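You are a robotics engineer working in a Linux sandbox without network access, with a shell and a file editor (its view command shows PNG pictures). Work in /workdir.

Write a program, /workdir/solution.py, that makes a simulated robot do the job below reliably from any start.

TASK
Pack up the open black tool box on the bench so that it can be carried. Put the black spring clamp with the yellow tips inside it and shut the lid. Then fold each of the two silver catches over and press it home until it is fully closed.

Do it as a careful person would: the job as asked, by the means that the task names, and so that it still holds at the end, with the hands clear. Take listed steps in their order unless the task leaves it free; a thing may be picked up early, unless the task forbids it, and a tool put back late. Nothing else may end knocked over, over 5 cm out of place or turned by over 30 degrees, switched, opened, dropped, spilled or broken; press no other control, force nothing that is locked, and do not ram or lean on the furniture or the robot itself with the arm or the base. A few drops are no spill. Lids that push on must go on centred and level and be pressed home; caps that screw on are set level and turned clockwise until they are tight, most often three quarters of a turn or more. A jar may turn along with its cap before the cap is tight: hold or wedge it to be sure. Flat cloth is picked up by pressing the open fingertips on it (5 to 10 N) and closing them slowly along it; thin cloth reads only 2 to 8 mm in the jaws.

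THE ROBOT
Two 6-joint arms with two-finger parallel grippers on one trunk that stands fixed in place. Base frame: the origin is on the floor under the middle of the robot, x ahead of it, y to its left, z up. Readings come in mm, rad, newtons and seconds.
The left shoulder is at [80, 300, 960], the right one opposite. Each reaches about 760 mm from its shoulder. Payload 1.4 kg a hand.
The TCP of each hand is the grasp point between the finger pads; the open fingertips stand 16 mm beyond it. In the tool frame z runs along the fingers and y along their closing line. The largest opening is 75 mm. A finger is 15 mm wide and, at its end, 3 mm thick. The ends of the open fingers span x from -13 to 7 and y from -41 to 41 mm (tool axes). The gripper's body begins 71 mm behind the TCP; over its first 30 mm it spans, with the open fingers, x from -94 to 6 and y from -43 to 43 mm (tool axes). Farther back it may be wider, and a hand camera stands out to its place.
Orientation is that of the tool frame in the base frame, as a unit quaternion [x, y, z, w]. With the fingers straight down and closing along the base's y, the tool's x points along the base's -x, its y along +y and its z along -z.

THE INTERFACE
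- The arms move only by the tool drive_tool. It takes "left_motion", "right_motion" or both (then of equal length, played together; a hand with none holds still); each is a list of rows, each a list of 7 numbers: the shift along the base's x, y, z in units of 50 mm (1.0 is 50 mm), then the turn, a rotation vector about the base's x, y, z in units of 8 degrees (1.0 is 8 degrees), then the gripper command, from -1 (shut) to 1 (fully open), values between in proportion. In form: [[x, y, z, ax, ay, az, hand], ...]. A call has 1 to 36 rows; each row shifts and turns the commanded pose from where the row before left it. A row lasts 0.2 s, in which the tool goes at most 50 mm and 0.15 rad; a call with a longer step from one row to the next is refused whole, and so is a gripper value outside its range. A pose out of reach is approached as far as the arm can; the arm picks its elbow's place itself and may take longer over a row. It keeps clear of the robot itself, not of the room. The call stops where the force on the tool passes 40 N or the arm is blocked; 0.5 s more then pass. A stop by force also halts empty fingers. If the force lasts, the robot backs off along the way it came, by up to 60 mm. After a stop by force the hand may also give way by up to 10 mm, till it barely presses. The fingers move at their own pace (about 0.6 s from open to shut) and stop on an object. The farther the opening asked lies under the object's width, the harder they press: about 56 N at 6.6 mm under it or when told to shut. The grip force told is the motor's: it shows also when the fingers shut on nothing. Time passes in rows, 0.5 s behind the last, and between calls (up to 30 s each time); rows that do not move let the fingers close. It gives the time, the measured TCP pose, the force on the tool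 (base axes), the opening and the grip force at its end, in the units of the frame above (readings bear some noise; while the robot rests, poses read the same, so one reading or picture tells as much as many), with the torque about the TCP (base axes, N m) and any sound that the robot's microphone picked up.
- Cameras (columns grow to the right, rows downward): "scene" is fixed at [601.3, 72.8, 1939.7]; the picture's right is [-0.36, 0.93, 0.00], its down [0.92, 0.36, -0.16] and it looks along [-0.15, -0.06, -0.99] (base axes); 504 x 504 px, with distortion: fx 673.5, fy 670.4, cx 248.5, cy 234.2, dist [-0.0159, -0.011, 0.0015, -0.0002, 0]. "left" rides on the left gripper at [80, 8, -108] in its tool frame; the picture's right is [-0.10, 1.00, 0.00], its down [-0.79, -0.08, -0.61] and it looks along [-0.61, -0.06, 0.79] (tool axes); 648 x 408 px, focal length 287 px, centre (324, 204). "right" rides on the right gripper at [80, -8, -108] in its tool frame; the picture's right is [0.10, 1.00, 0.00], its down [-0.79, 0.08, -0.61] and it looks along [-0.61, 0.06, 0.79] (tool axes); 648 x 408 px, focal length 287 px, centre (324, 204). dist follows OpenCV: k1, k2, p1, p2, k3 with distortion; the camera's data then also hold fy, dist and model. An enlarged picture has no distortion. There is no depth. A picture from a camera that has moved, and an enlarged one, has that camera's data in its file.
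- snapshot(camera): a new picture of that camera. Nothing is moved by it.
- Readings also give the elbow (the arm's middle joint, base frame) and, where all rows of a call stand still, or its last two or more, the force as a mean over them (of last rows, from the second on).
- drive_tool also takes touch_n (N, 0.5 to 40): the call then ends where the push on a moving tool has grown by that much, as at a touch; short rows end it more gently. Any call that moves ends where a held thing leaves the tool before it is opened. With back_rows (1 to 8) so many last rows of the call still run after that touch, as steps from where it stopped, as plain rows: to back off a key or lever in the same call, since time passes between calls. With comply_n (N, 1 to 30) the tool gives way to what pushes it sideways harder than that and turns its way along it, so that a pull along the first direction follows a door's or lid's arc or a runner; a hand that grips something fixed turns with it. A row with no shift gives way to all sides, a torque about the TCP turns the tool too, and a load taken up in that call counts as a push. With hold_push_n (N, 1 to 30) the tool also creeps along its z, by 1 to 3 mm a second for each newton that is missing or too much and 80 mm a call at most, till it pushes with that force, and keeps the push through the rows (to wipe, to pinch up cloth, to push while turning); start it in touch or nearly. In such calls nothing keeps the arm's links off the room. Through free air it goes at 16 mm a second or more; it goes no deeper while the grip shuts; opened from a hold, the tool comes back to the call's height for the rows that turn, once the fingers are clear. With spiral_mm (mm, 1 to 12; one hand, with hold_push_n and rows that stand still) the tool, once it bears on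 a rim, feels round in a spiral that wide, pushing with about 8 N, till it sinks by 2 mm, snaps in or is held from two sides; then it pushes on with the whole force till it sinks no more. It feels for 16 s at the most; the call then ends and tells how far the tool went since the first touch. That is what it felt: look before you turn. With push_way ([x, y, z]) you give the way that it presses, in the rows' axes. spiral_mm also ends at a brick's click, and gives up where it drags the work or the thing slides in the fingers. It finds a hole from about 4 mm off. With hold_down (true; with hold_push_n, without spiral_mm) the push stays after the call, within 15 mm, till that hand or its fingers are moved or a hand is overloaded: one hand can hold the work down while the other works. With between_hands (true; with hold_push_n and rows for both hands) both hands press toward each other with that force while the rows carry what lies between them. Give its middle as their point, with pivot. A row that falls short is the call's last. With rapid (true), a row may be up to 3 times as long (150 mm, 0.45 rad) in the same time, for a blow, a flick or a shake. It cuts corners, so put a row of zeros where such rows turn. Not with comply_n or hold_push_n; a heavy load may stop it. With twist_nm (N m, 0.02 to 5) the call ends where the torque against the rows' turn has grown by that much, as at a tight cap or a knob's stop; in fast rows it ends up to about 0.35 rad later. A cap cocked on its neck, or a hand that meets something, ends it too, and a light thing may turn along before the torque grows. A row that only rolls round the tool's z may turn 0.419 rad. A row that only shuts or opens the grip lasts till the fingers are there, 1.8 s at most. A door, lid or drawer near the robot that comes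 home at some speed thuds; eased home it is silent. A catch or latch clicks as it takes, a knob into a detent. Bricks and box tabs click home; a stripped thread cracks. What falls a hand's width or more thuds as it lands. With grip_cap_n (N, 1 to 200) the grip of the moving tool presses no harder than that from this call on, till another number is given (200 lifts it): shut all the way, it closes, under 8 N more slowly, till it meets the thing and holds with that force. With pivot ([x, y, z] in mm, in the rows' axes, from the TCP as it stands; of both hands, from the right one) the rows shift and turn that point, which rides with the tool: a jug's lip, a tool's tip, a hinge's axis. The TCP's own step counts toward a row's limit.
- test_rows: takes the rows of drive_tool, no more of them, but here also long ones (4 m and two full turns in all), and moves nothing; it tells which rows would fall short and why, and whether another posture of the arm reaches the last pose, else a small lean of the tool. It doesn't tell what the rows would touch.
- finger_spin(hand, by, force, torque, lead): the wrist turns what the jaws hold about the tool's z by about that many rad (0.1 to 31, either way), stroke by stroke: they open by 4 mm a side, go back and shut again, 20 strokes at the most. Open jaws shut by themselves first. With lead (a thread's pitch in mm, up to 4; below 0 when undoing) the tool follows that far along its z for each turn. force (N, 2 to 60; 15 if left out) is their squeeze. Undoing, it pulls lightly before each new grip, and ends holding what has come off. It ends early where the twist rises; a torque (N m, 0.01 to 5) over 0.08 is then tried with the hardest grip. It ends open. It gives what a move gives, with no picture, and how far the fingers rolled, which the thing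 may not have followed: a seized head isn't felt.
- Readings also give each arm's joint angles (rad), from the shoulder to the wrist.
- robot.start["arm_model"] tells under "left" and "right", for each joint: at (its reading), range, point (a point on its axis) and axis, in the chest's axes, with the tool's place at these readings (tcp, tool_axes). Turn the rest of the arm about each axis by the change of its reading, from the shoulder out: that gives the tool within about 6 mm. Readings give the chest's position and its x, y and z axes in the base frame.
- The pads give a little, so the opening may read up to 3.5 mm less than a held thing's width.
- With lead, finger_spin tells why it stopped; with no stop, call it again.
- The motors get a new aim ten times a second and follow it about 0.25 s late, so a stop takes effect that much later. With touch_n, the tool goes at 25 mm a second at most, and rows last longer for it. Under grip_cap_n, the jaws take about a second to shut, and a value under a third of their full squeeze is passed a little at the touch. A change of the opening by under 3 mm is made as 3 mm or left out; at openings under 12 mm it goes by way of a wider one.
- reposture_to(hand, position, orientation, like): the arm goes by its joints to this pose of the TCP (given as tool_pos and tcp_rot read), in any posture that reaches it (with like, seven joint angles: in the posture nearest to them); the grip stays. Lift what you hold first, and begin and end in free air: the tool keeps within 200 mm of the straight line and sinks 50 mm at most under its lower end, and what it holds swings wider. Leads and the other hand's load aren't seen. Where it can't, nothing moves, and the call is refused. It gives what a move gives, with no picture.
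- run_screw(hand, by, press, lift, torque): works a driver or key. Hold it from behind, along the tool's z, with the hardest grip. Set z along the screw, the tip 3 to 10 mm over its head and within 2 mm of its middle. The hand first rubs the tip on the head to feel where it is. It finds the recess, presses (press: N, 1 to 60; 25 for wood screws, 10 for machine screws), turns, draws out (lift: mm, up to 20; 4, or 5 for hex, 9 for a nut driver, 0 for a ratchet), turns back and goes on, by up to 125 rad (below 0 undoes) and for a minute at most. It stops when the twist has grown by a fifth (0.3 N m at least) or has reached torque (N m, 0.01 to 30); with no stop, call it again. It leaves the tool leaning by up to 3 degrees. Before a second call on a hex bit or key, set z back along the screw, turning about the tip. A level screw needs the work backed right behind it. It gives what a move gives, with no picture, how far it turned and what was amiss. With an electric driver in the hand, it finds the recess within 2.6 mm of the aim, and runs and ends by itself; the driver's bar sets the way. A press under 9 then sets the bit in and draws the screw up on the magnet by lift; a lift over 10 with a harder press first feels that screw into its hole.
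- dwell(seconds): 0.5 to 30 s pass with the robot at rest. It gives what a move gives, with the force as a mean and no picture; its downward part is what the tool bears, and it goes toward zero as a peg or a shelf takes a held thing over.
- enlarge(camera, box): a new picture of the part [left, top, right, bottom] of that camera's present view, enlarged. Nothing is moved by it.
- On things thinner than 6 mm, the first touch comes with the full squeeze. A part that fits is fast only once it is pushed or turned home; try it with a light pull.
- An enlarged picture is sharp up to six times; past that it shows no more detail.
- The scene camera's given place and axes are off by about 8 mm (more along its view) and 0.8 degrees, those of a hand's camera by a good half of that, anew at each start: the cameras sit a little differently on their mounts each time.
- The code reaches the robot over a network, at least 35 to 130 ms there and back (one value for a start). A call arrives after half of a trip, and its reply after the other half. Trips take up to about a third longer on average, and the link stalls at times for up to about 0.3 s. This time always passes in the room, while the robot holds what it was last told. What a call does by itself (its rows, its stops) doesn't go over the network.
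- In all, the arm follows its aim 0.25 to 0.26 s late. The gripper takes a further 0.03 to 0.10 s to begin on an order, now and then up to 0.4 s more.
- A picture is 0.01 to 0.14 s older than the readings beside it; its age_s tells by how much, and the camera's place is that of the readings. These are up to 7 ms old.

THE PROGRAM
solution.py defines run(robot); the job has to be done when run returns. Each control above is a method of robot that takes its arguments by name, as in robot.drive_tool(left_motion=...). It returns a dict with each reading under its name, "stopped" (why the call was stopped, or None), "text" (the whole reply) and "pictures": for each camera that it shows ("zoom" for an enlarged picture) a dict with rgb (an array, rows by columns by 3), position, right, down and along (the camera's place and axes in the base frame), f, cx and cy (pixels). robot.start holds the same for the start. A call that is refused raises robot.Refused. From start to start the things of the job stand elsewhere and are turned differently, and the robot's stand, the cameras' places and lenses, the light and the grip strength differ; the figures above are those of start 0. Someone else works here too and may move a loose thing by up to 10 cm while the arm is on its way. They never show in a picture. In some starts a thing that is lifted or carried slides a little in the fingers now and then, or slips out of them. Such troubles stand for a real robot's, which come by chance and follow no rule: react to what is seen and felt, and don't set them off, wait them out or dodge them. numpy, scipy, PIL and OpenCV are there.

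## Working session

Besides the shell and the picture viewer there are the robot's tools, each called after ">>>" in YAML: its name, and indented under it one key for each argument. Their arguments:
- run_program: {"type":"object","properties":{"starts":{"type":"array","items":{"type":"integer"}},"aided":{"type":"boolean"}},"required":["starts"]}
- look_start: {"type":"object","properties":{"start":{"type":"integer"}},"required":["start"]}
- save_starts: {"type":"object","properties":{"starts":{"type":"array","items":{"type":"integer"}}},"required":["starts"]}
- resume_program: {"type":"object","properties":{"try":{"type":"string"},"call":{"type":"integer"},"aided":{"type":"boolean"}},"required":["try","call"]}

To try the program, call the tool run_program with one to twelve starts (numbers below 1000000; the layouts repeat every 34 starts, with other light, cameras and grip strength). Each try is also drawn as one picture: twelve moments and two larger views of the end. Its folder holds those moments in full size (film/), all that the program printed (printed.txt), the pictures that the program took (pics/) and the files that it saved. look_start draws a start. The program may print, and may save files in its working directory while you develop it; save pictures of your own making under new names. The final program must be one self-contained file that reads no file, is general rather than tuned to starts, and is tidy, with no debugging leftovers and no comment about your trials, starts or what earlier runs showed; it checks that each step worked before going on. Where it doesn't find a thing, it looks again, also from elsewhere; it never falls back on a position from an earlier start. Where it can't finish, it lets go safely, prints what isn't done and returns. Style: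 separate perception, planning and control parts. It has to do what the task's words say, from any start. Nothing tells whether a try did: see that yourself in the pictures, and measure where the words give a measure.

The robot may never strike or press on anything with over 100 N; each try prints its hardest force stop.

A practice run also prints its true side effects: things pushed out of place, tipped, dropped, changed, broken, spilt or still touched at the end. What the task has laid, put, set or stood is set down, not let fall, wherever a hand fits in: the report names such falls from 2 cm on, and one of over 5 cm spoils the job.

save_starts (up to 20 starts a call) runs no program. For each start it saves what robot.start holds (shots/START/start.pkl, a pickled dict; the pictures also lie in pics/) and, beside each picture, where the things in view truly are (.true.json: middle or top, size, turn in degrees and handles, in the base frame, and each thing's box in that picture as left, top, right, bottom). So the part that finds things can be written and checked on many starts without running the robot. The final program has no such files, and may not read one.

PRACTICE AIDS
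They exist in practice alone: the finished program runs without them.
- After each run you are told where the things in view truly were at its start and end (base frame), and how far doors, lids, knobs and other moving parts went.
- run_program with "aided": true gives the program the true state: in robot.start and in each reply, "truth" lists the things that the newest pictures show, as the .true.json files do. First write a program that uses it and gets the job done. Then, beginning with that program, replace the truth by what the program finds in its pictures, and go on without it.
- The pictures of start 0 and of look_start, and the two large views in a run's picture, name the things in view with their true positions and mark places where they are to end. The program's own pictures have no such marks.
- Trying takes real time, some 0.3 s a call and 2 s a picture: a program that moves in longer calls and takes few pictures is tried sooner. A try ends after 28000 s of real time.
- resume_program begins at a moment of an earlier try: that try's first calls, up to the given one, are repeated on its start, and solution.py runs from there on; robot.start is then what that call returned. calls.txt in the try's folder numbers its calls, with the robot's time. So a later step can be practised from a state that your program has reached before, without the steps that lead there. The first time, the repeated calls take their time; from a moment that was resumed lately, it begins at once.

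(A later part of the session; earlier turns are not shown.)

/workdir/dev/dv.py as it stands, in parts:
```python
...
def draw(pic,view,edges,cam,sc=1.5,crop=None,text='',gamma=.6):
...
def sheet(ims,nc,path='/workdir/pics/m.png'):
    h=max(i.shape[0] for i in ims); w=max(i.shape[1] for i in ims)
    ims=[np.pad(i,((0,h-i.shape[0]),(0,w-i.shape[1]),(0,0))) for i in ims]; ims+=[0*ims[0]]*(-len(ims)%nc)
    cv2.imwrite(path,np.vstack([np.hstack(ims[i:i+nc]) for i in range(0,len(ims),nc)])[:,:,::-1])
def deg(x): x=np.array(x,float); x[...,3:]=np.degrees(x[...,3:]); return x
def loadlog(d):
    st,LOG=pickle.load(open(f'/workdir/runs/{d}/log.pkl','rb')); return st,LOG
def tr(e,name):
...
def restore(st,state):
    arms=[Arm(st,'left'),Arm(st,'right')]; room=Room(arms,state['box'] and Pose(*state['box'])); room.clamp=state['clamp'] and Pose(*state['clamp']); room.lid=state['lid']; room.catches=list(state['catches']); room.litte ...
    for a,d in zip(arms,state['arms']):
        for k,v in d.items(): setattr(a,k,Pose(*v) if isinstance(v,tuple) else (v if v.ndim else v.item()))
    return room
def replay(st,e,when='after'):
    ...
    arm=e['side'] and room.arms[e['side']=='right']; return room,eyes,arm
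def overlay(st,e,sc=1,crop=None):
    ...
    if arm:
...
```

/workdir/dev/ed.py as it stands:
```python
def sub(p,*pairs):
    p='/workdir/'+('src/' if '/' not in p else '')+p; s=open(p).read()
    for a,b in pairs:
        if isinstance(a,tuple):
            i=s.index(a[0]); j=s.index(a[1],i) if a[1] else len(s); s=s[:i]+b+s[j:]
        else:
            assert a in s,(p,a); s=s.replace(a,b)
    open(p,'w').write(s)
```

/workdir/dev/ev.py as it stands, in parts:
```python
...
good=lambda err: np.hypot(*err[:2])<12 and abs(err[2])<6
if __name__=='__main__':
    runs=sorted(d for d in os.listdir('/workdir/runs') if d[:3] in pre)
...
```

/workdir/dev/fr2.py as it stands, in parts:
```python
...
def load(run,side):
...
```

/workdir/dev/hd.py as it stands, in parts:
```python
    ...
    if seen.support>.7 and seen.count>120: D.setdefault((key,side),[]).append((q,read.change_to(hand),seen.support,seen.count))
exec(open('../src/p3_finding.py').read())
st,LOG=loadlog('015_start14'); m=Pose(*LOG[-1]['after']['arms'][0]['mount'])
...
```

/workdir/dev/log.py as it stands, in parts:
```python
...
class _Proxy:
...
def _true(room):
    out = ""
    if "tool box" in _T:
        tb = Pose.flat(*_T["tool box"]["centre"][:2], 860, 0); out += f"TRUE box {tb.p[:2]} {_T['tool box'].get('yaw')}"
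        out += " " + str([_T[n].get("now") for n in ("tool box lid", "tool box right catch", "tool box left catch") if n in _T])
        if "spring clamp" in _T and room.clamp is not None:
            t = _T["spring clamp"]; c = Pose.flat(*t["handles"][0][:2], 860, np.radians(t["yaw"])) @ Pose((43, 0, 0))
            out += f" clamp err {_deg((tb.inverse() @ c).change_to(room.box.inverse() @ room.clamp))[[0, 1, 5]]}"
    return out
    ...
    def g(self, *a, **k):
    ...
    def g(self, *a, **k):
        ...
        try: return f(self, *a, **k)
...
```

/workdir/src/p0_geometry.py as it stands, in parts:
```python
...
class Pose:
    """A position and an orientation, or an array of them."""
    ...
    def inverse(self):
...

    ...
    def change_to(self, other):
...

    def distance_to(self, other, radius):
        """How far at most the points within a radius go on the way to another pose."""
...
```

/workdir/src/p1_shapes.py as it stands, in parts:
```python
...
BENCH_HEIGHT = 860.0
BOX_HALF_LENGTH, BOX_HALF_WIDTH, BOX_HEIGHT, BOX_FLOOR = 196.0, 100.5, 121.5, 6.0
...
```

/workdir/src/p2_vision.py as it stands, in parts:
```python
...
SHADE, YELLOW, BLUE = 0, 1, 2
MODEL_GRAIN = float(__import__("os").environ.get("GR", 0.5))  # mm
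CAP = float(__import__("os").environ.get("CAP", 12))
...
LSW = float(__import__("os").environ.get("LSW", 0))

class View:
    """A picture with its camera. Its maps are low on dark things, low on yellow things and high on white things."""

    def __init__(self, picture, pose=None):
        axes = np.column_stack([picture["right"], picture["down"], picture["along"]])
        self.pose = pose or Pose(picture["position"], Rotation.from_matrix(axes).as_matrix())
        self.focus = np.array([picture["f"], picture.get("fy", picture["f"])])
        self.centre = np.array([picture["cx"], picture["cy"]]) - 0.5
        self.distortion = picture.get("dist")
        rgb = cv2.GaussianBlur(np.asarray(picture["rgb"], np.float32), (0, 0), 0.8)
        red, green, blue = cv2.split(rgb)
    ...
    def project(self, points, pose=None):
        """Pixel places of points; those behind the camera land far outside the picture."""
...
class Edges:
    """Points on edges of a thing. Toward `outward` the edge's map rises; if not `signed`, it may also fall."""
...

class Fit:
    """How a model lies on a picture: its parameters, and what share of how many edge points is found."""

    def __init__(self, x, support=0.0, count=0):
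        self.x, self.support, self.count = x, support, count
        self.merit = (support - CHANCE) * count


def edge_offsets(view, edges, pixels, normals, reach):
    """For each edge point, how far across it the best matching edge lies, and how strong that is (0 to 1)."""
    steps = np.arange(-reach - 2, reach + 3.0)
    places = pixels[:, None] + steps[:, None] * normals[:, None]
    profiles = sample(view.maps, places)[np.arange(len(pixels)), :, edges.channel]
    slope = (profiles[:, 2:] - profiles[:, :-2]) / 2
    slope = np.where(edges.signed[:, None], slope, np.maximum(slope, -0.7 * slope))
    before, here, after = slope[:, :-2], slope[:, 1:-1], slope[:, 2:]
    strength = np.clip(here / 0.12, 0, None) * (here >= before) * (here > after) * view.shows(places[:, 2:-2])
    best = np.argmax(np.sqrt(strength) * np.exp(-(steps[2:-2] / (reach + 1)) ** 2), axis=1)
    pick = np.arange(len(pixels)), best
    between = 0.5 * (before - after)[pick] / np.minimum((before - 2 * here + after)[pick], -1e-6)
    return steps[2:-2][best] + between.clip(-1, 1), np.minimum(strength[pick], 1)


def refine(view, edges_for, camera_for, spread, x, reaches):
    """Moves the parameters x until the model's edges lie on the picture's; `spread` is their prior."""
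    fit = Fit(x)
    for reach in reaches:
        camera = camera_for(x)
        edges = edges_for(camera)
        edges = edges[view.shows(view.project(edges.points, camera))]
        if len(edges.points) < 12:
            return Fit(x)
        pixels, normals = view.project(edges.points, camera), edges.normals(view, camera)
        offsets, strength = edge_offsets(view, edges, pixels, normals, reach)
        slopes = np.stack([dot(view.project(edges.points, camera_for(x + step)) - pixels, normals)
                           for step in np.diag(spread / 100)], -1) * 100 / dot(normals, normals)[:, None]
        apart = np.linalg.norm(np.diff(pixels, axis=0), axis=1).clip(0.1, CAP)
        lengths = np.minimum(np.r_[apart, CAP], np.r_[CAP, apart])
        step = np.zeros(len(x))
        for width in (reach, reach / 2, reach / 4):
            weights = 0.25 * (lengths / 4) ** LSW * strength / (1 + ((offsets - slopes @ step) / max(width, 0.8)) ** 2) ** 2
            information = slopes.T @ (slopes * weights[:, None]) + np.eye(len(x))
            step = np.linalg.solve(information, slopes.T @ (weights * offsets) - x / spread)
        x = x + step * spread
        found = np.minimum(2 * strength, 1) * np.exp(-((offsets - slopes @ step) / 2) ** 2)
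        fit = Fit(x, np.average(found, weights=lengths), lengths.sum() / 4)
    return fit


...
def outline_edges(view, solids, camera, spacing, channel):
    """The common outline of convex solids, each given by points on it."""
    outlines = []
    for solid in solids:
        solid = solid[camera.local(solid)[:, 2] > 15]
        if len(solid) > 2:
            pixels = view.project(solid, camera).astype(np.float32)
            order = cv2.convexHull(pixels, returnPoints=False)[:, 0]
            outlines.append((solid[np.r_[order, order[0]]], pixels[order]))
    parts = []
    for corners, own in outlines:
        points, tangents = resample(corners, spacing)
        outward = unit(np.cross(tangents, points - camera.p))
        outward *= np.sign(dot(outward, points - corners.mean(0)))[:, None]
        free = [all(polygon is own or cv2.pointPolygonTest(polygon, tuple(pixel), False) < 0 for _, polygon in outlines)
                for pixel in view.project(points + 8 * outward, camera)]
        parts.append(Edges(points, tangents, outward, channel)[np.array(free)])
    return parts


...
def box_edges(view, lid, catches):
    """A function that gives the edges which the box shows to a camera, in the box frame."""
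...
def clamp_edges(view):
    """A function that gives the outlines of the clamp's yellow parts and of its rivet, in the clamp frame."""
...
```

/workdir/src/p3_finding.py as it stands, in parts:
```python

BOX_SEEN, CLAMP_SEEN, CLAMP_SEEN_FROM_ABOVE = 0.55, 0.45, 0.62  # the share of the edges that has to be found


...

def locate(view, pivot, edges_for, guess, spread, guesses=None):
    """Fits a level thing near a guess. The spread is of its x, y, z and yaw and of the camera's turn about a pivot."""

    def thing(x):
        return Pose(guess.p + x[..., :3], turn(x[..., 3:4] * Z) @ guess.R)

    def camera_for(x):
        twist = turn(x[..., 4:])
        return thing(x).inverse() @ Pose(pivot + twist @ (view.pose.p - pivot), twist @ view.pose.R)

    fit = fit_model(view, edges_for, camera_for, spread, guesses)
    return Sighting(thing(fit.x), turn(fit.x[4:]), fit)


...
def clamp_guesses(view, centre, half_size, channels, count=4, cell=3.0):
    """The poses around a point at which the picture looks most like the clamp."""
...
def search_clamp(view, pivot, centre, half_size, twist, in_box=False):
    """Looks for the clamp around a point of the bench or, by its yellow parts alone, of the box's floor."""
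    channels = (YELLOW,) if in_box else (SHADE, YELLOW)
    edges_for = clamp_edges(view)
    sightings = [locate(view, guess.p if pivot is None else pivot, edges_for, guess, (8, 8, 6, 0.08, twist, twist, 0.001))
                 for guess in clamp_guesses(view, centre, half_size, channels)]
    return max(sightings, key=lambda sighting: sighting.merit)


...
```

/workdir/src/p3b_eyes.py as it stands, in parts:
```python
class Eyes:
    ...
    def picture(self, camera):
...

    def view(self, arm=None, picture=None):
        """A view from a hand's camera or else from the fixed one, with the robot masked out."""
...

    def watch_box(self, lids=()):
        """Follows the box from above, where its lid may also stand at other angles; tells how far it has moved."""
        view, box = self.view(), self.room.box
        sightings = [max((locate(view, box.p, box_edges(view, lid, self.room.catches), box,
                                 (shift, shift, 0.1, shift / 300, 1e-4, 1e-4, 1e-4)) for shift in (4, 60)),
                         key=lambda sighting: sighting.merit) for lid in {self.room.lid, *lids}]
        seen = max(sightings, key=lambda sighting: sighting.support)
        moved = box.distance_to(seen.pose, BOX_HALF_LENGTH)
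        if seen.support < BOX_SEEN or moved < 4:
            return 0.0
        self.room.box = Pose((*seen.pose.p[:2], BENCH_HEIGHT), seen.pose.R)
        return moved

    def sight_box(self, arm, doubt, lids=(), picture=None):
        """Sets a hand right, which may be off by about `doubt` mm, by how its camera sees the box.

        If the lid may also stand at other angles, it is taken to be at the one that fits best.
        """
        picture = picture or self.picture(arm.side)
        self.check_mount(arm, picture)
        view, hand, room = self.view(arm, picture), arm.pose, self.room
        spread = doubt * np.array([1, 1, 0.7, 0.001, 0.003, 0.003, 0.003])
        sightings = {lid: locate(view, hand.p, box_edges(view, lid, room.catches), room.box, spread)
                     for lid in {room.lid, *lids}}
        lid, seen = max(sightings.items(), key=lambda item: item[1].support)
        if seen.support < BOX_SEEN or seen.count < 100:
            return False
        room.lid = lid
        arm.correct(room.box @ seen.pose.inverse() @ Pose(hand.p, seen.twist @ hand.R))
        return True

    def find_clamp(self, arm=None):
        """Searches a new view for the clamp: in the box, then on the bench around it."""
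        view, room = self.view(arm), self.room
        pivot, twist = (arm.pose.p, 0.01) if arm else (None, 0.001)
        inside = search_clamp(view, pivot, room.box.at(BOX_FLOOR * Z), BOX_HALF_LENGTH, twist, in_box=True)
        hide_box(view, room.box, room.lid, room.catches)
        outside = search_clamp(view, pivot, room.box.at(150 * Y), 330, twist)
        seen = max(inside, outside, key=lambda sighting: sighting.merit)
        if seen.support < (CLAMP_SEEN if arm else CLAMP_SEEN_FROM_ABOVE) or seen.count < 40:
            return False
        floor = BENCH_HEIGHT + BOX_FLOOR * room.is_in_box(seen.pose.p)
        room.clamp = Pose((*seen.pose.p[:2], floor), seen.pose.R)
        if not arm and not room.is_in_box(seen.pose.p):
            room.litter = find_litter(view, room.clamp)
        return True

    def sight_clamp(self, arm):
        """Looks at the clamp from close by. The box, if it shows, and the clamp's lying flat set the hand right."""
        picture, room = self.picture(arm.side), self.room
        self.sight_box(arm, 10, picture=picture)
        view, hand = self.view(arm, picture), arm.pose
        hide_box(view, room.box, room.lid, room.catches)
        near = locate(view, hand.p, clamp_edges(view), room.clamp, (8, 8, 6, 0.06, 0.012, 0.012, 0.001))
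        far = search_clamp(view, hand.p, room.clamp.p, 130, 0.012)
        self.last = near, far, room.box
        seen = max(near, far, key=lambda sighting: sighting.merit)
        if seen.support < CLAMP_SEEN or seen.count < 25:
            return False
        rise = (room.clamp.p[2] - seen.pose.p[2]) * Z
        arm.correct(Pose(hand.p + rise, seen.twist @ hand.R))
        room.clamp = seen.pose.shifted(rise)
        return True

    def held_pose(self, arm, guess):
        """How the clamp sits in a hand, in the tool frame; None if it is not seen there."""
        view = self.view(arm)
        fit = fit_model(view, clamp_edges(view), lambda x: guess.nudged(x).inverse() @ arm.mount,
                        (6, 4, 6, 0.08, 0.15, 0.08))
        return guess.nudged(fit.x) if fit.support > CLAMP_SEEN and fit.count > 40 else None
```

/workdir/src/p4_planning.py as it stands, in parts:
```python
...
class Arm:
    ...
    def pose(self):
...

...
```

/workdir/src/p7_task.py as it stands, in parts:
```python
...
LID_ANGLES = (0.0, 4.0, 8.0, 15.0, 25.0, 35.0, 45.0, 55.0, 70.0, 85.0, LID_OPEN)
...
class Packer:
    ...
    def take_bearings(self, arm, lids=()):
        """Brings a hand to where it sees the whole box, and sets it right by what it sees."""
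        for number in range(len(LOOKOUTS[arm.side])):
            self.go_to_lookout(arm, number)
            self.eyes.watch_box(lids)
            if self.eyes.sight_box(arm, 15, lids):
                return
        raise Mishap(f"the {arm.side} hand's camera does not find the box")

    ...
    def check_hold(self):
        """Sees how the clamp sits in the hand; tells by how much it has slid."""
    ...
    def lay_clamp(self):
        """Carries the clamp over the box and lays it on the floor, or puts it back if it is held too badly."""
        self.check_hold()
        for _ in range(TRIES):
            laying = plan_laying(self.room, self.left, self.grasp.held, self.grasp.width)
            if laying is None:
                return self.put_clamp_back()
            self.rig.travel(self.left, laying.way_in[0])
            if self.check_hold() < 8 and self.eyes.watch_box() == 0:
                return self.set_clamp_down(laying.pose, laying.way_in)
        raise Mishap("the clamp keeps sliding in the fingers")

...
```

```bash
cd /workdir/dev && cat > /tmp/x.py <<'EOF'
from ed import sub
sub('p2_vision.py',
(('MODEL_GRAIN = float','\n\nclass View'),'''MODEL_GRAIN = 0.5  # mm
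CHANCE_SUPPORT = 0.42  # the share of its edges that a wrongly placed model may find
'''),
(('class Fit:','\n\ndef edge_offsets'),'''class Fit:
    """How a model lies on a picture: its parameters, and what share of its visible edges is found.

    Each edge point counts by the length that it stands for in the picture.
    """

    def __init__(self, x, found=(), lengths=()):
        self.x, self.count = x, len(found)
        self.support = np.average(found, weights=lengths) if self.count else 0.0
        self.merit = (self.support - CHANCE_SUPPORT) * np.sum(lengths)
'''),
('''        apart = np.linalg.norm(np.diff(pixels, axis=0), axis=1).clip(0.1, CAP)
        lengths = np.minimum(np.r_[apart, CAP], np.r_[CAP, apart])
''','''        apart = np.linalg.norm(np.diff(pixels, axis=0), axis=1).clip(0.1, 12) / 4
        lengths = np.minimum(np.r_[apart, np.inf], np.r_[np.inf, apart])
'''),
('''            weights = 0.25 * (lengths / 4) ** LSW * strength / (1 + ((offsets - slopes @ step) / max(width, 0.8)) ** 2) ** 2
''','''            misses = (offsets - slopes @ step) / max(width, 0.8)
            weights = 0.25 * np.sqrt(lengths) * strength / (1 + misses ** 2) ** 2
'''),
('''        found = np.minimum(2 * strength, 1) * np.exp(-((offsets - slopes @ step) / 2) ** 2)
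        fit = Fit(x, np.average(found, weights=lengths), lengths.sum() / 4)
''','''        fit = Fit(x, np.minimum(2 * strength, 1) * np.exp(-((offsets - slopes @ step) / 2) ** 2), lengths)
'''))
sub('p3b_eyes.py',
('''        seen = max(near, far, key=lambda sighting: sighting.merit)
        if seen.support < CLAMP_SEEN or seen.count < 25:
''','''        seen = far if far.support > max(near.support + 0.12, CLAMP_FOUND) and far.count > 35 else near
        if seen.support < CLAMP_SEEN or seen.count < 20:
'''))
sub('p3_finding.py',
('''BOX_SEEN, CLAMP_SEEN, CLAMP_SEEN_FROM_ABOVE = 0.55, 0.45, 0.62  # the share of the edges that has to be found
''','''# The share of its edges that a thing has to show, where it is expected or after a search.
BOX_SEEN, CLAMP_SEEN, CLAMP_FOUND, CLAMP_SEEN_FROM_ABOVE = 0.55, 0.47, 0.55, 0.62
'''))
EOF
PYTHONPATH=. python3 /tmp/x.py
cat > ev2.py <<'EOF'
# lid angle evidence: scene and hand supports per angle
import sys,os
from dv import *
from multiprocessing import Pool
pre=sys.argv[1:] or ['016','024','025','026']
def one(d):
    out=[]
    st,LOG=loadlog(d); T={t['name']:t for t in st.get('truth') or []}; sc=None
    for e in LOG:
        T.update({t['name']:t for t in e['truth'] or []})
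        if e['name']=='watch_box' and e['args'] and len(e['args'][0]):
            room,eyes,arm=replay(st,e,'before'); view=eyes.view(); box=room.box
            sc=[max((locate(view, box.p, box_edges(view, lid, room.catches), box,(s, s, 0.1, s / 300, 1e-4, 1e-4, 1e-4)) for s in (4, 60)),key=lambda s:s.merit) for lid in LID_ANGLES]
            sc=[(s.support,s.merit) for s in sc]
        elif e['name']=='sight_box' and sc:
            room,eyes,arm=replay(st,e,'before'); view=eyes.view(arm); spread = 15 * np.array([1, 1, 0.7, 0.001, 0.003, 0.003, 0.003])
            h=[locate(view, arm.pose.p, box_edges(view, lid, room.catches), room.box, spread) for lid in LID_ANGLES]
            out.append((d,e['n'],T['tool box lid'].get('now'),np.array(sc),np.array([(s.support,s.merit) for s in h]))); sc=None
    return out
if __name__=='__main__':
    runs=sorted(d for d in os.listdir('/workdir/runs') if d[:3] in pre)
    with Pool(2) as p: R=sum(p.map(one,runs),[])
    pickle.dump(R,open('/tmp/ev2l.pkl','wb')); print(LID_ANGLES)
    for d,n,t,s,h in R: print(d[2:],n,t,'S',*(s[:,0]*100).round().astype(int),'H',*(h[:,0]*100).round().astype(int),'->',[LID_ANGLES[np.argmax(x)] for x in (h[:,0],h[:,1],s[:,0]+h[:,0],s[:,1]+h[:,1])])
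EOF
export OMP_NUM_THREADS=1 OPENBLAS_NUM_THREADS=1; time python3 ev2.py
```

```text
(0.0, 4.0, 8.0, 15.0, 25.0, 35.0, 45.0, 55.0, 70.0, 85.0, 105.0)
4_start14 21 105.0 S 72 61 61 45 42 46 54 51 43 54 83 H 71 66 64 69 64 62 63 70 70 77 88 -> [105.0, 105.0, 105.0, 105.0]
4_start14 25 -0.0 S 72 63 56 43 45 38 40 35 35 39 36 H 80 73 67 59 59 58 54 51 55 60 59 -> [0.0, 0.0, 0.0, 0.0]
4_start21 15 105.0 S 67 62 64 56 59 69 59 66 60 62 83 H 70 66 66 70 64 68 66 72 72 78 93 -> [105.0, 105.0, 105.0, 105.0]
4_start21 19 -0.0 S 74 65 62 53 54 51 46 45 46 45 47 H 85 74 69 71 67 59 61 60 60 61 65 -> [0.0, 0.0, 0.0, 0.0]
4_start31 16 105.0 S 52 49 48 62 52 54 52 44 51 50 74 H 68 61 59 61 61 65 67 69 68 74 90 -> [105.0, 105.0, 105.0, 105.0]
4_start31 20 -0.0 S 72 64 61 54 52 48 40 38 38 42 44 H 83 71 67 63 62 60 56 56 59 63 63 -> [0.0, 0.0, 0.0, 0.0]
4_start7 16 105.0 S 60 53 45 46 62 55 55 49 58 56 81 H 69 64 60 65 65 70 71 71 70 74 91 -> [105.0, 105.0, 105.0, 105.0]
4_start7 20 -0.0 S 73 59 50 55 47 39 36 37 34 36 37 H 84 73 70 65 65 65 59 57 61 64 66 -> [0.0, 0.0, 0.0, 0.0]
5_start10 15 105.0 S 74 65 60 43 45 46 59 53 47 58 84 H 70 68 67 70 62 64 67 68 77 79 91 -> [105.0, 105.0, 105.0, 105.0]
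5_start10 19 -0.0 S 74 70 58 45 47 41 43 36 34 38 43 H 90 77 66 67 61 60 58 58 62 63 64 -> [0.0, 0.0, 0.0, 0.0]
5_start11 15 105.0 S 74 63 63 47 45 48 59 53 45 56 83 H 71 68 67 70 60 64 67 68 75 78 90 -> [105.0, 105.0, 105.0, 105.0]
5_start11 19 -0.0 S 72 65 53 44 49 42 45 37 37 39 41 H 80 73 70 61 62 62 61 54 54 58 62 -> [0.0, 0.0, 0.0, 0.0]
5_start12 21 105.0 S 67 67 56 52 52 58 51 63 54 61 82 H 64 64 59 59 62 65 69 71 75 79 92 -> [105.0, 105.0, 105.0, 105.0]
5_start12 25 -0.0 S 71 61 52 46 56 46 45 42 42 43 45 H 90 74 65 66 60 60 60 57 60 65 65 -> [0.0, 0.0, 0.0, 0.0]
5_start2 21 105.0 S 69 75 62 60 42 39 40 58 56 55 84 H 70 63 60 65 60 66 67 69 69 75 90 -> [105.0, 105.0, 105.0, 105.0]
5_start2 25 -0.0 S 60 70 73 56 40 40 32 31 30 39 38 H 85 73 69 68 64 61 60 61 61 65 69 -> [0.0, 0.0, 0.0, 0.0]
5_start3 15 105.0 S 81 69 63 46 44 46 60 47 52 56 83 H 62 58 57 61 62 67 64 68 73 78 90 -> [105.0, 105.0, 105.0, 105.0]
5_start3 19 -0.0 S 72 74 59 45 43 38 39 41 35 38 37 H 83 70 66 62 63 61 58 58 58 64 62 -> [0.0, 0.0, 0.0, 0.0]
5_start4 18 105.0 S 70 67 55 46 48 54 55 63 53 58 84 H 66 61 60 64 64 67 68 70 69 76 92 -> [105.0, 105.0, 105.0, 105.0]
5_start4 22 -0.0 S 75 68 56 47 51 52 41 43 42 40 40 H 84 72 68 62 63 60 57 56 58 63 62 -> [0.0, 0.0, 0.0, 0.0]
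5_start6 15 105.0 S 72 64 59 45 41 43 58 44 54 58 83 H 61 62 66 64 63 69 75 76 82 84 90 -> [105.0, 105.0, 105.0, 105.0]
5_start6 19 -0.0 S 72 76 62 46 43 37 34 43 35 39 38 H 83 75 59 50 45 48 48 49 51 50 58 -> [0.0, 0.0, 0.0, 0.0]
5_start8 15 105.0 S 62 72 58 62 45 49 45 61 60 59 83 H 74 71 67 71 70 72 73 75 79 81 90 -> [105.0, 105.0, 105.0, 105.0]
5_start8 19 -0.0 S 60 62 58 54 41 47 41 41 39 39 42 H 83 70 67 61 62 60 58 58 57 62 62 -> [0.0, 0.0, 0.0, 0.0]
6_start13 15 105.0 S 74 71 62 54 52 54 62 66 57 59 86 H 65 65 66 71 67 73 81 85 93 95 94 -> [85.0, 105.0, 105.0, 105.0]
6_start13 21 105.0 S 75 71 62 54 53 53 63 66 57 59 86 H 65 65 70 66 67 74 83 90 87 91 95 -> [105.0, 105.0, 105.0, 105.0]
6_start13 25 -0.0 S 76 71 58 50 51 56 42 41 40 38 42 H 87 75 71 67 63 60 60 60 59 64 67 -> [0.0, 0.0, 0.0, 0.0]
6_start15 19 105.0 S 78 69 64 48 48 46 59 48 55 60 85 H 55 54 57 56 56 55 65 69 74 69 82 -> [105.0, 70.0, 105.0, 105.0]
6_start15 25 -0.0 S 74 71 58 43 45 43 36 46 35 40 44 H 86 76 70 70 68 61 61 61 60 64 69 -> [0.0, 0.0, 0.0, 0.0]
6_start16 29 105.0 S 66 66 60 58 47 48 56 51 56 59 83 H 62 59 57 55 56 61 62 64 63 70 84 -> [105.0, 105.0, 105.0, 105.0]
6_start16 33 -0.0 S 69 66 58 55 44 44 40 39 43 46 42 H 77 69 65 57 56 60 54 51 53 57 58 -> [0.0, 0.0, 0.0, 0.0]
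6_start17 22 105.0 S 61 65 56 61 46 47 48 55 54 57 83 H 66 62 62 64 65 66 67 69 69 75 90 -> [105.0, 105.0, 105.0, 105.0]
6_start17 26 -0.0 S 68 67 62 60 45 44 42 43 39 46 42 H 85 73 69 64 65 62 58 58 60 63 64 -> [0.0, 0.0, 0.0, 0.0]
6_start18 22 105.0 S 76 66 64 53 52 55 67 57 49 56 83 H 64 64 64 69 65 68 69 76 81 83 93 -> [105.0, 105.0, 105.0, 105.0]
6_start18 26 -0.0 S 70 72 59 48 50 43 49 40 35 36 37 H 86 79 74 64 60 65 61 58 59 62 65 -> [0.0, 0.0, 0.0, 0.0]
6_start19 52 105.0 S 75 64 60 46 43 47 57 49 44 53 82 H 67 62 61 64 64 69 66 71 76 81 94 -> [105.0, 105.0, 105.0, 105.0]
6_start19 56 -0.0 S 72 64 55 42 47 42 41 40 37 42 41 H 85 73 69 64 63 64 58 56 59 63 63 -> [0.0, 0.0, 0.0, 0.0]
6_start20 15 105.0 S 56 49 42 58 51 59 55 53 54 53 74 H 73 69 68 71 67 66 67 74 73 80 92 -> [105.0, 105.0, 105.0, 105.0]
6_start20 19 -0.0 S 71 62 51 46 45 42 36 37 35 37 40 H 87 75 70 70 68 59 59 60 62 62 66 -> [0.0, 0.0, 0.0, 0.0]
6_start22 15 105.0 S 65 71 63 58 44 44 45 62 58 54 85 H 64 64 68 69 67 74 81 89 89 91 94 -> [105.0, 105.0, 105.0, 105.0]
6_start22 19 -0.0 S 59 61 63 57 46 47 37 37 39 46 43 H 89 79 69 70 61 62 60 60 63 64 67 -> [0.0, 0.0, 0.0, 0.0]
real	2m1.334s
user	3m29.698s
sys	0m6.343s
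```

```bash
cd /workdir/dev && python3 -c "
from dv import *
ims=[]
for run,n in [('025_start2',24),('026_start22',18),('025_start8',18),('026_start22',22)]:
    st,LOG=loadlog(run)
    for e in LOG:
        if e['n']==n:
            room=restore(st,e['after']); room.lid=0.; e['after']['lid']=0.
            v=View(e['pic'],Pose(*e['scene'])); c=v.project(room.box.p+[0,0,100]); ims.append(overlay(st,e,2.6,crop=(c[0]-150,c[1]-170,c[0]+150,c[1]+170)))
sheet(ims,2)"
```

```text
(no output)
```

View /workdir/pics/m.png

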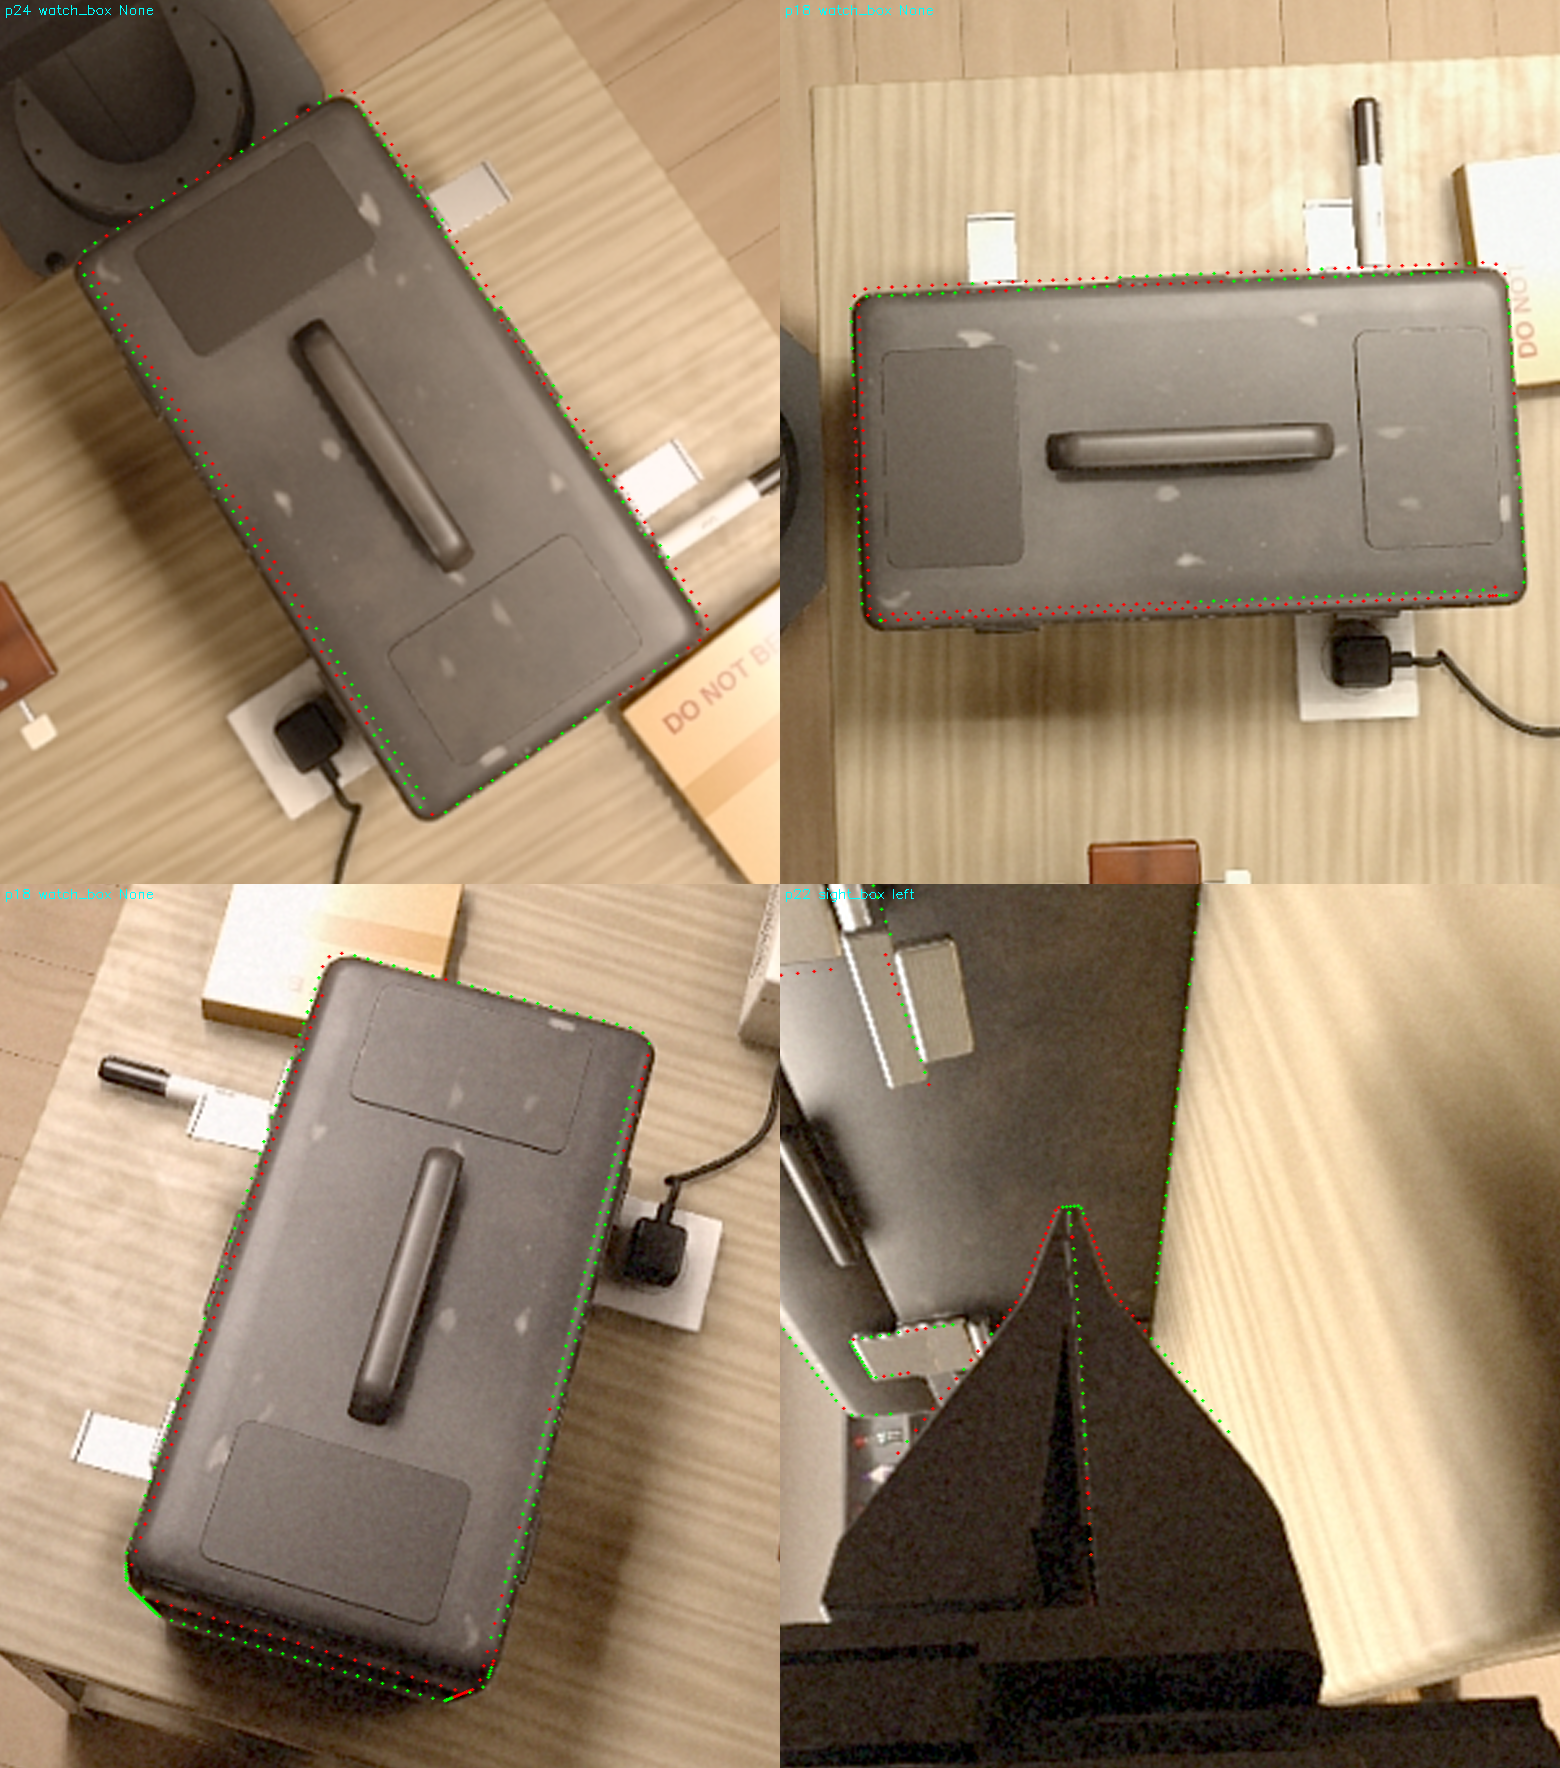

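```bash
cd /workdir/dev && cat > /tmp/x.py <<'EOF'
from ed import sub
sub('p2_vision.py',
('''        free = [all(polygon is own or cv2.pointPolygonTest(polygon, tuple(pixel), False) < 0 for _, polygon in outlines)
                for pixel in view.project(points + 8 * outward, camera)]
        parts.append(Edges(points, tangents, outward, channel)[np.array(free)])
''','''        others = [polygon for _, polygon in outlines if polygon is not own]
        beside = view.project(points[:, None] + outward[:, None] * [[0.5], [8]], camera).tolist()
        free = [all(cv2.pointPolygonTest(polygon, pixel, False) < 0 for polygon in others for pixel in pair)
                for pair in beside]
        parts.append(Edges(points, tangents, outward, channel)[np.array(free)])
'''))
EOF
PYTHONPATH=. python3 /tmp/x.py
export OMP_NUM_THREADS=1 OPENBLAS_NUM_THREADS=1; time python3 ev2.py; python3 ev.py
```

```text
(0.0, 4.0, 8.0, 15.0, 25.0, 35.0, 45.0, 55.0, 70.0, 85.0, 105.0)
4_start14 21 105.0 S 67 61 53 47 41 46 54 51 43 54 83 H 71 66 64 69 64 62 63 70 70 77 88 -> [105.0, 105.0, 105.0, 105.0]
4_start14 25 -0.0 S 72 57 50 40 45 38 40 35 35 39 36 H 81 73 67 59 59 58 54 51 55 60 59 -> [0.0, 0.0, 0.0, 0.0]
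4_start21 15 105.0 S 64 62 58 54 57 69 58 65 60 62 83 H 70 66 66 70 64 68 66 72 72 78 93 -> [105.0, 105.0, 105.0, 105.0]
4_start21 19 -0.0 S 74 66 58 51 54 48 44 43 46 45 47 H 85 74 69 71 67 59 61 60 60 61 65 -> [0.0, 0.0, 0.0, 0.0]
4_start31 16 105.0 S 49 47 49 63 53 55 52 44 51 50 74 H 68 61 59 61 61 65 67 69 68 74 90 -> [105.0, 105.0, 105.0, 105.0]
4_start31 20 -0.0 S 72 64 62 55 51 50 44 41 38 42 44 H 83 71 67 63 62 60 56 56 59 63 63 -> [0.0, 0.0, 0.0, 0.0]
4_start7 16 105.0 S 55 47 43 46 62 55 55 49 58 56 81 H 69 64 60 65 65 70 71 71 70 74 91 -> [105.0, 105.0, 105.0, 105.0]
4_start7 20 -0.0 S 81 65 57 55 47 39 36 37 34 36 37 H 84 72 70 65 65 65 59 57 61 64 66 -> [0.0, 0.0, 0.0, 0.0]
5_start10 15 105.0 S 75 66 55 45 41 43 59 53 47 58 84 H 70 68 67 70 62 64 67 68 77 79 91 -> [105.0, 105.0, 105.0, 105.0]
5_start10 19 -0.0 S 77 74 53 41 49 41 43 36 34 38 43 H 90 77 66 67 61 60 58 58 62 63 64 -> [0.0, 0.0, 0.0, 0.0]
5_start11 15 105.0 S 67 63 56 49 45 48 59 53 45 56 83 H 71 68 67 70 60 64 67 68 75 78 90 -> [105.0, 105.0, 105.0, 105.0]
5_start11 19 -0.0 S 72 64 47 42 49 42 45 37 37 39 41 H 80 73 70 61 62 62 61 54 54 58 62 -> [0.0, 0.0, 0.0, 0.0]
5_start12 21 105.0 S 67 61 56 52 52 58 50 63 54 61 82 H 64 64 59 59 62 65 69 71 75 79 92 -> [105.0, 105.0, 105.0, 105.0]
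5_start12 25 -0.0 S 73 60 49 43 56 45 45 43 42 43 45 H 90 74 65 66 60 60 60 57 60 65 65 -> [0.0, 0.0, 0.0, 0.0]
5_start2 21 105.0 S 75 74 53 60 42 39 40 58 56 55 84 H 70 63 60 65 60 66 67 69 69 75 90 -> [105.0, 105.0, 105.0, 105.0]
5_start2 25 -0.0 S 78 68 73 56 41 40 32 31 30 39 38 H 85 72 68 68 64 61 60 61 61 65 69 -> [0.0, 0.0, 0.0, 0.0]
5_start3 15 105.0 S 79 60 64 46 44 46 60 47 52 56 83 H 62 58 57 61 62 67 64 68 73 78 90 -> [105.0, 105.0, 105.0, 105.0]
5_start3 19 -0.0 S 69 74 59 45 43 38 39 41 35 38 37 H 85 72 67 62 63 61 58 58 58 64 62 -> [0.0, 0.0, 0.0, 0.0]
5_start4 18 105.0 S 68 59 51 46 48 54 55 63 53 58 84 H 66 61 60 64 64 67 68 70 69 76 92 -> [105.0, 105.0, 105.0, 105.0]
5_start4 22 -0.0 S 83 71 52 48 51 52 41 43 42 40 40 H 85 73 68 62 63 60 57 56 58 63 62 -> [0.0, 0.0, 0.0, 0.0]
5_start6 15 105.0 S 76 61 63 46 42 43 58 44 54 58 83 H 61 62 66 64 63 69 75 76 82 84 90 -> [105.0, 105.0, 105.0, 105.0]
5_start6 19 -0.0 S 73 80 62 47 43 37 34 43 35 39 38 H 84 75 58 50 45 48 48 49 51 50 58 -> [0.0, 0.0, 0.0, 0.0]
5_start8 15 105.0 S 71 72 57 55 51 49 45 61 60 59 83 H 74 71 67 71 70 72 73 75 79 81 90 -> [105.0, 105.0, 105.0, 105.0]
5_start8 19 -0.0 S 81 58 62 51 46 47 40 41 39 39 42 H 86 73 68 61 62 60 58 58 57 62 62 -> [0.0, 0.0, 0.0, 0.0]
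6_start13 15 105.0 S 72 62 57 51 51 54 62 66 57 59 86 H 65 65 66 71 67 73 81 85 93 95 94 -> [85.0, 105.0, 105.0, 105.0]
6_start13 21 105.0 S 72 62 57 51 52 54 63 66 57 59 86 H 65 65 70 66 67 74 83 90 87 91 95 -> [105.0, 105.0, 105.0, 105.0]
6_start13 25 -0.0 S 83 74 57 52 52 56 42 41 40 38 42 H 89 76 71 67 63 60 60 60 59 64 67 -> [0.0, 0.0, 0.0, 0.0]
6_start15 19 105.0 S 78 65 64 49 47 42 57 46 55 60 85 H 55 54 57 56 56 55 65 69 74 69 82 -> [105.0, 70.0, 105.0, 105.0]
6_start15 25 -0.0 S 78 70 60 41 45 43 36 45 35 40 44 H 86 76 70 70 68 61 61 61 60 64 69 -> [0.0, 0.0, 0.0, 0.0]
6_start16 29 105.0 S 72 63 55 54 47 47 56 51 56 59 83 H 62 59 57 55 56 61 62 64 63 70 84 -> [105.0, 105.0, 105.0, 105.0]
6_start16 33 -0.0 S 80 69 56 52 45 43 39 39 43 46 42 H 78 70 65 57 56 60 54 51 53 57 58 -> [0.0, 0.0, 0.0, 0.0]
6_start17 22 105.0 S 71 65 55 55 46 47 48 55 54 57 83 H 66 62 62 64 65 66 67 69 69 75 90 -> [105.0, 105.0, 105.0, 105.0]
6_start17 26 -0.0 S 85 65 62 61 45 44 42 43 39 46 42 H 86 74 70 64 65 62 58 58 60 63 64 -> [0.0, 0.0, 0.0, 0.0]
6_start18 22 105.0 S 74 67 56 51 48 52 66 57 49 56 83 H 64 64 64 69 65 68 69 76 81 83 93 -> [105.0, 105.0, 105.0, 105.0]
6_start18 26 -0.0 S 73 73 56 47 47 41 48 39 35 36 37 H 86 79 74 64 60 65 61 58 59 62 65 -> [0.0, 0.0, 0.0, 4.0]
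6_start19 52 105.0 S 67 57 60 48 42 46 57 49 44 53 82 H 67 62 61 64 64 69 66 71 76 81 94 -> [105.0, 105.0, 105.0, 105.0]
6_start19 56 -0.0 S 72 57 54 44 47 42 41 40 37 42 41 H 86 74 69 64 63 64 58 56 59 63 63 -> [0.0, 0.0, 0.0, 0.0]
6_start20 15 105.0 S 48 48 42 58 51 59 55 53 54 53 74 H 73 69 68 71 67 66 67 74 73 80 92 -> [105.0, 105.0, 105.0, 105.0]
6_start20 19 -0.0 S 80 62 52 46 45 42 36 37 35 37 40 H 87 75 70 70 68 59 59 60 62 62 66 -> [0.0, 0.0, 0.0, 0.0]
6_start22 15 105.0 S 75 79 56 52 49 43 45 62 58 54 85 H 64 64 68 69 67 74 81 89 89 91 94 -> [105.0, 105.0, 105.0, 105.0]
6_start22 19 -0.0 S 88 75 73 48 45 47 37 37 39 46 43 H 90 79 69 70 61 62 60 60 63 64 67 -> [0.0, 0.0, 0.0, 0.0]
{'': 130, 'MISS': 0, 'BAD': 0} median [1.4 2.4 0.5] rms [2.5 3.3 0.9] time 0.93 supports [50.  54.9 57.  69. ]
real	2m1.300s
user	3m27.956s
sys	0m7.678s
```

```bash
cd /workdir/dev && python3 - <<'EOF'
import pickle,numpy as np
L=(0,4,8,15,25,35,45,55,70,85,105)
R=pickle.load(open('/tmp/ev2l.pkl','rb'))
for d,n,t,s,h in R:
    m=s[:,1]/s[:,1].max(); i=0 if t<1 else 10
    print(d[2:],t,'true share %.2f'%m[i],'others',[(L[k],round(m[k],2)) for k in range(11) if k!=i and m[k]>.5])
EOF
```

```text
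4_start14 105.0 true share 1.00 others []
4_start14 -0.0 true share 1.00 others [(4, np.float64(0.5))]
4_start21 105.0 true share 1.00 others [(85, np.float64(0.53))]
4_start21 -0.0 true share 1.00 others [(4, np.float64(0.72)), (8, np.float64(0.52))]
4_start31 105.0 true share 1.00 others []
4_start31 -0.0 true share 1.00 others [(4, np.float64(0.78)), (8, np.float64(0.81)), (15, np.float64(0.53))]
4_start7 105.0 true share 1.00 others []
4_start7 -0.0 true share 1.00 others [(4, np.float64(0.6))]
5_start10 105.0 true share 1.00 others []
5_start10 -0.0 true share 0.82 others [(4, np.float64(1.0))]
5_start11 105.0 true share 1.00 others []
5_start11 -0.0 true share 0.97 others [(4, np.float64(1.0))]
5_start12 105.0 true share 1.00 others []
5_start12 -0.0 true share 1.00 others []
5_start2 105.0 true share 1.00 others []
5_start2 -0.0 true share 1.00 others [(4, np.float64(0.73)), (8, np.float64(0.87)), (15, np.float64(0.56))]
5_start3 105.0 true share 1.00 others []
5_start3 -0.0 true share 0.83 others [(4, np.float64(1.0)), (8, np.float64(0.78))]
5_start4 105.0 true share 1.00 others []
5_start4 -0.0 true share 1.00 others [(4, np.float64(0.61))]
5_start6 105.0 true share 1.00 others []
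5_start6 -0.0 true share 0.82 others [(4, np.float64(1.0)), (8, np.float64(0.77))]
5_start8 105.0 true share 1.00 others []
5_start8 -0.0 true share 1.00 others [(8, np.float64(0.53))]
6_start13 105.0 true share 1.00 others []
6_start13 105.0 true share 1.00 others []
6_start13 -0.0 true share 1.00 others [(4, np.float64(0.65))]
6_start15 105.0 true share 1.00 others []
6_start15 -0.0 true share 1.00 others [(4, np.float64(0.78)), (8, np.float64(0.72))]
6_start16 105.0 true share 1.00 others []
6_start16 -0.0 true share 1.00 others [(4, np.float64(0.71))]
6_start17 105.0 true share 1.00 others []
6_start17 -0.0 true share 1.00 others [(4, np.float64(0.53)), (15, np.float64(0.66))]
6_start18 105.0 true share 1.00 others []
6_start18 -0.0 true share 0.74 others [(4, np.float64(1.0))]
6_start19 105.0 true share 1.00 others []
6_start19 -0.0 true share 1.00 others [(4, np.float64(0.5)), (8, np.float64(0.6))]
6_start20 105.0 true share 1.00 others []
6_start20 -0.0 true share 1.00 others [(4, np.float64(0.54))]
6_start22 105.0 true share 1.00 others []
6_start22 -0.0 true share 1.00 others [(4, np.float64(0.72)), (8, np.float64(0.68))]
```

```bash
cd /workdir/dev && cat > /tmp/x.py <<'EOF'
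from ed import sub
sub('p3b_eyes.py',
(('    def watch_box','    def sight_box'),'''    def watch_box(self, lids=()):
        """Follows the box from above, where its lid may also stand at other angles; gives those that fit well."""
        view, box = self.view(), self.room.box
        sightings = {lid: best_of(locate(view, box.p, box_edges(view, lid, self.room.catches), box,
                                         (shift, shift, 0.1, shift / 300, 1e-4, 1e-4, 1e-4)) for shift in (4, 60))
                     for lid in {self.room.lid, *lids}}
        best = best_of(sightings.values())
        if best.support < BOX_SEEN:
            return list(sightings)
        if box.distance_to(best.pose, BOX_HALF_LENGTH) > 4:
            self.room.box = Pose((*best.pose.p[:2], BENCH_HEIGHT), best.pose.R)
        return [lid for lid, seen in sightings.items() if seen.merit > best.merit / 2]

'''),
('''        If the lid may also stand at other angles, it is taken to be at the one that fits best.
''','''        Of the angles that the lid may stand at, it is taken to be at the one that fits best.
'''),
('''                     for lid in {room.lid, *lids}}
        lid, seen''','''                     for lid in lids or [room.lid]}
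        lid, seen'''),
('seen = max(inside, outside, key=lambda sighting: sighting.merit)','seen = best_of([inside, outside])'))
sub('p3_finding.py',
('''def locate(''','''def best_of(sightings):
    return max(sightings, key=lambda sighting: sighting.merit)


def locate('''),
('''    sightings = [locate(view, guess.p if pivot is None else pivot, edges_for, guess, (8, 8, 6, 0.08, twist, twist, 0.001))
                 for guess in clamp_guesses(view, centre, half_size, channels)]
    return max(sightings, key=lambda sighting: sighting.merit)
''','''    spread = 8, 8, 6, 0.08, twist, twist, 0.001
    return best_of(locate(view, guess.p if pivot is None else pivot, edges_for, guess, spread)
                   for guess in clamp_guesses(view, centre, half_size, channels))
'''))
sub('p7_task.py',
('''            self.eyes.watch_box(lids)
            if self.eyes.sight_box(arm, 15, lids):
''','''            if self.eyes.sight_box(arm, 15, self.eyes.watch_box(lids)):
'''),
('''            if self.check_hold() < 8 and self.eyes.watch_box() == 0:
''','''            box = self.room.box
            self.eyes.watch_box()
            if self.check_hold() < 8 and self.room.box is box:
'''))
EOF
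PYTHONPATH=. python3 /tmp/x.py
cat > ev3.py <<'EOF'
# held_pose replay, chained
import sys,os
from dv import *
pre=sys.argv[1:] or ['016','024','025','026']
_f=fit_model; FS=[]
def fit_model(*a,**k):
    f=_f(*a,**k); FS.append(f); return f
import dv; dv.fit_model=fit_model
for d in sorted(d for d in os.listdir('/workdir/runs') if d[:3] in pre):
    st,LOG=loadlog(d); prev=None; line=[]
    for e in LOG:
        if e['name']=='watch_box': continue
        if e['name']!='held_pose': prev=None; continue
        room,eyes,arm=replay(st,e,'before'); g=prev or Pose(*e['args'][0]); r=eyes.held_pose(arm,g); f=FS[-1]
        line.append(f"{'' if prev else '|'} p{e['n']} {f.support:.2f}/{f.count} "+(f"{g.distance_to(r,80):.0f}" if r else 'None')); prev=r or g
    print(d[2:],*line)
EOF
python3 ev3.py
```

```text
6_start14 | p8 0.50/72 13  p9 0.64/63 11
6_start21 | p10 0.54/64 19  p11 0.47/53 None  p13 0.58/65 17
6_start31 | p10 0.64/83 8  p11 0.64/86 4
6_start7 | p10 0.59/66 25  p11 0.63/64 5
4_start14 | p14 0.66/70 11  p15 0.60/69 4
4_start21 | p8 0.46/52 None  p9 0.57/67 28
4_start31 | p8 0.52/63 16  p9 0.62/64 9  p10 0.67/62 2
4_start7 | p8 0.54/65 29  p9 0.61/65 8  p10 0.66/65 18
5_start10 | p8 0.62/85 7  p9 0.55/90 3
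5_start11 | p8 0.69/84 10  p9 0.67/83 6
5_start12 | p14 0.93/53 6  p15 0.89/51 4
5_start2 | p13 0.74/55 21  p14 0.82/56 10  p15 0.81/55 2
5_start3 | p8 0.66/97 7  p9 0.66/96 2
5_start4 | p11 0.68/72 19  p12 0.65/71 3
5_start6 | p8 0.87/54 4  p9 0.91/47 8
5_start8 | p8 0.63/71 30  p9 0.65/71 3
6_start13 | p8 0.69/103 4  p9 0.73/103 1
6_start15 | p8 0.81/53 9  p9 0.81/51 10  p10 0.84/54 8  p11 0.86/51 6  p12 0.81/52 4  p13 0.83/51 4
6_start16 | p22 0.69/62 21  p23 0.56/59 5
6_start17 | p13 0.78/73 9  p14 0.78/81 15  p15 0.74/87 9  p16 0.68/88 1
6_start18 | p8 0.54/44 24 | p15 0.68/112 5  p16 0.70/107 2
6_start19 | p45 0.84/53 6  p46 0.82/50 2
6_start20 | p8 0.57/55 9  p9 0.66/57 17
6_start22 | p8 0.66/66 6  p9 0.80/66 2
```

```bash
cd /workdir/dev && cat > hv.py <<'EOF'
from dv import *
import sys
ims=[]
for a in sys.argv[1:]:
    run,n=a.split(':'); st,LOG=loadlog(run)
    for e in LOG:
        if e['n']==int(n) and e['name']=='held_pose':
            room,eyes,arm=replay(st,e,'before'); g=Pose(*e['args'][0]); r=eyes.held_pose(arm,g) or g; v=eyes.view(arm); cam=r.inverse()@arm.mount
            ims.append(draw(e['pic'],v,clamp_edges(v)(cam),cam,1.0,None,f"{run} p{n} {deg(g.change_to(r))}"))
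sheet(ims,3)
EOF
python3 hv.py 024_start21:8 024_start21:9 024_start7:8 024_start7:9 024_start7:10 025_start8:8 025_start2:13 026_start16:22 026_start20:8 026_start20:9 026_start18:8 026_start15:9
```

```text
(no output)
```

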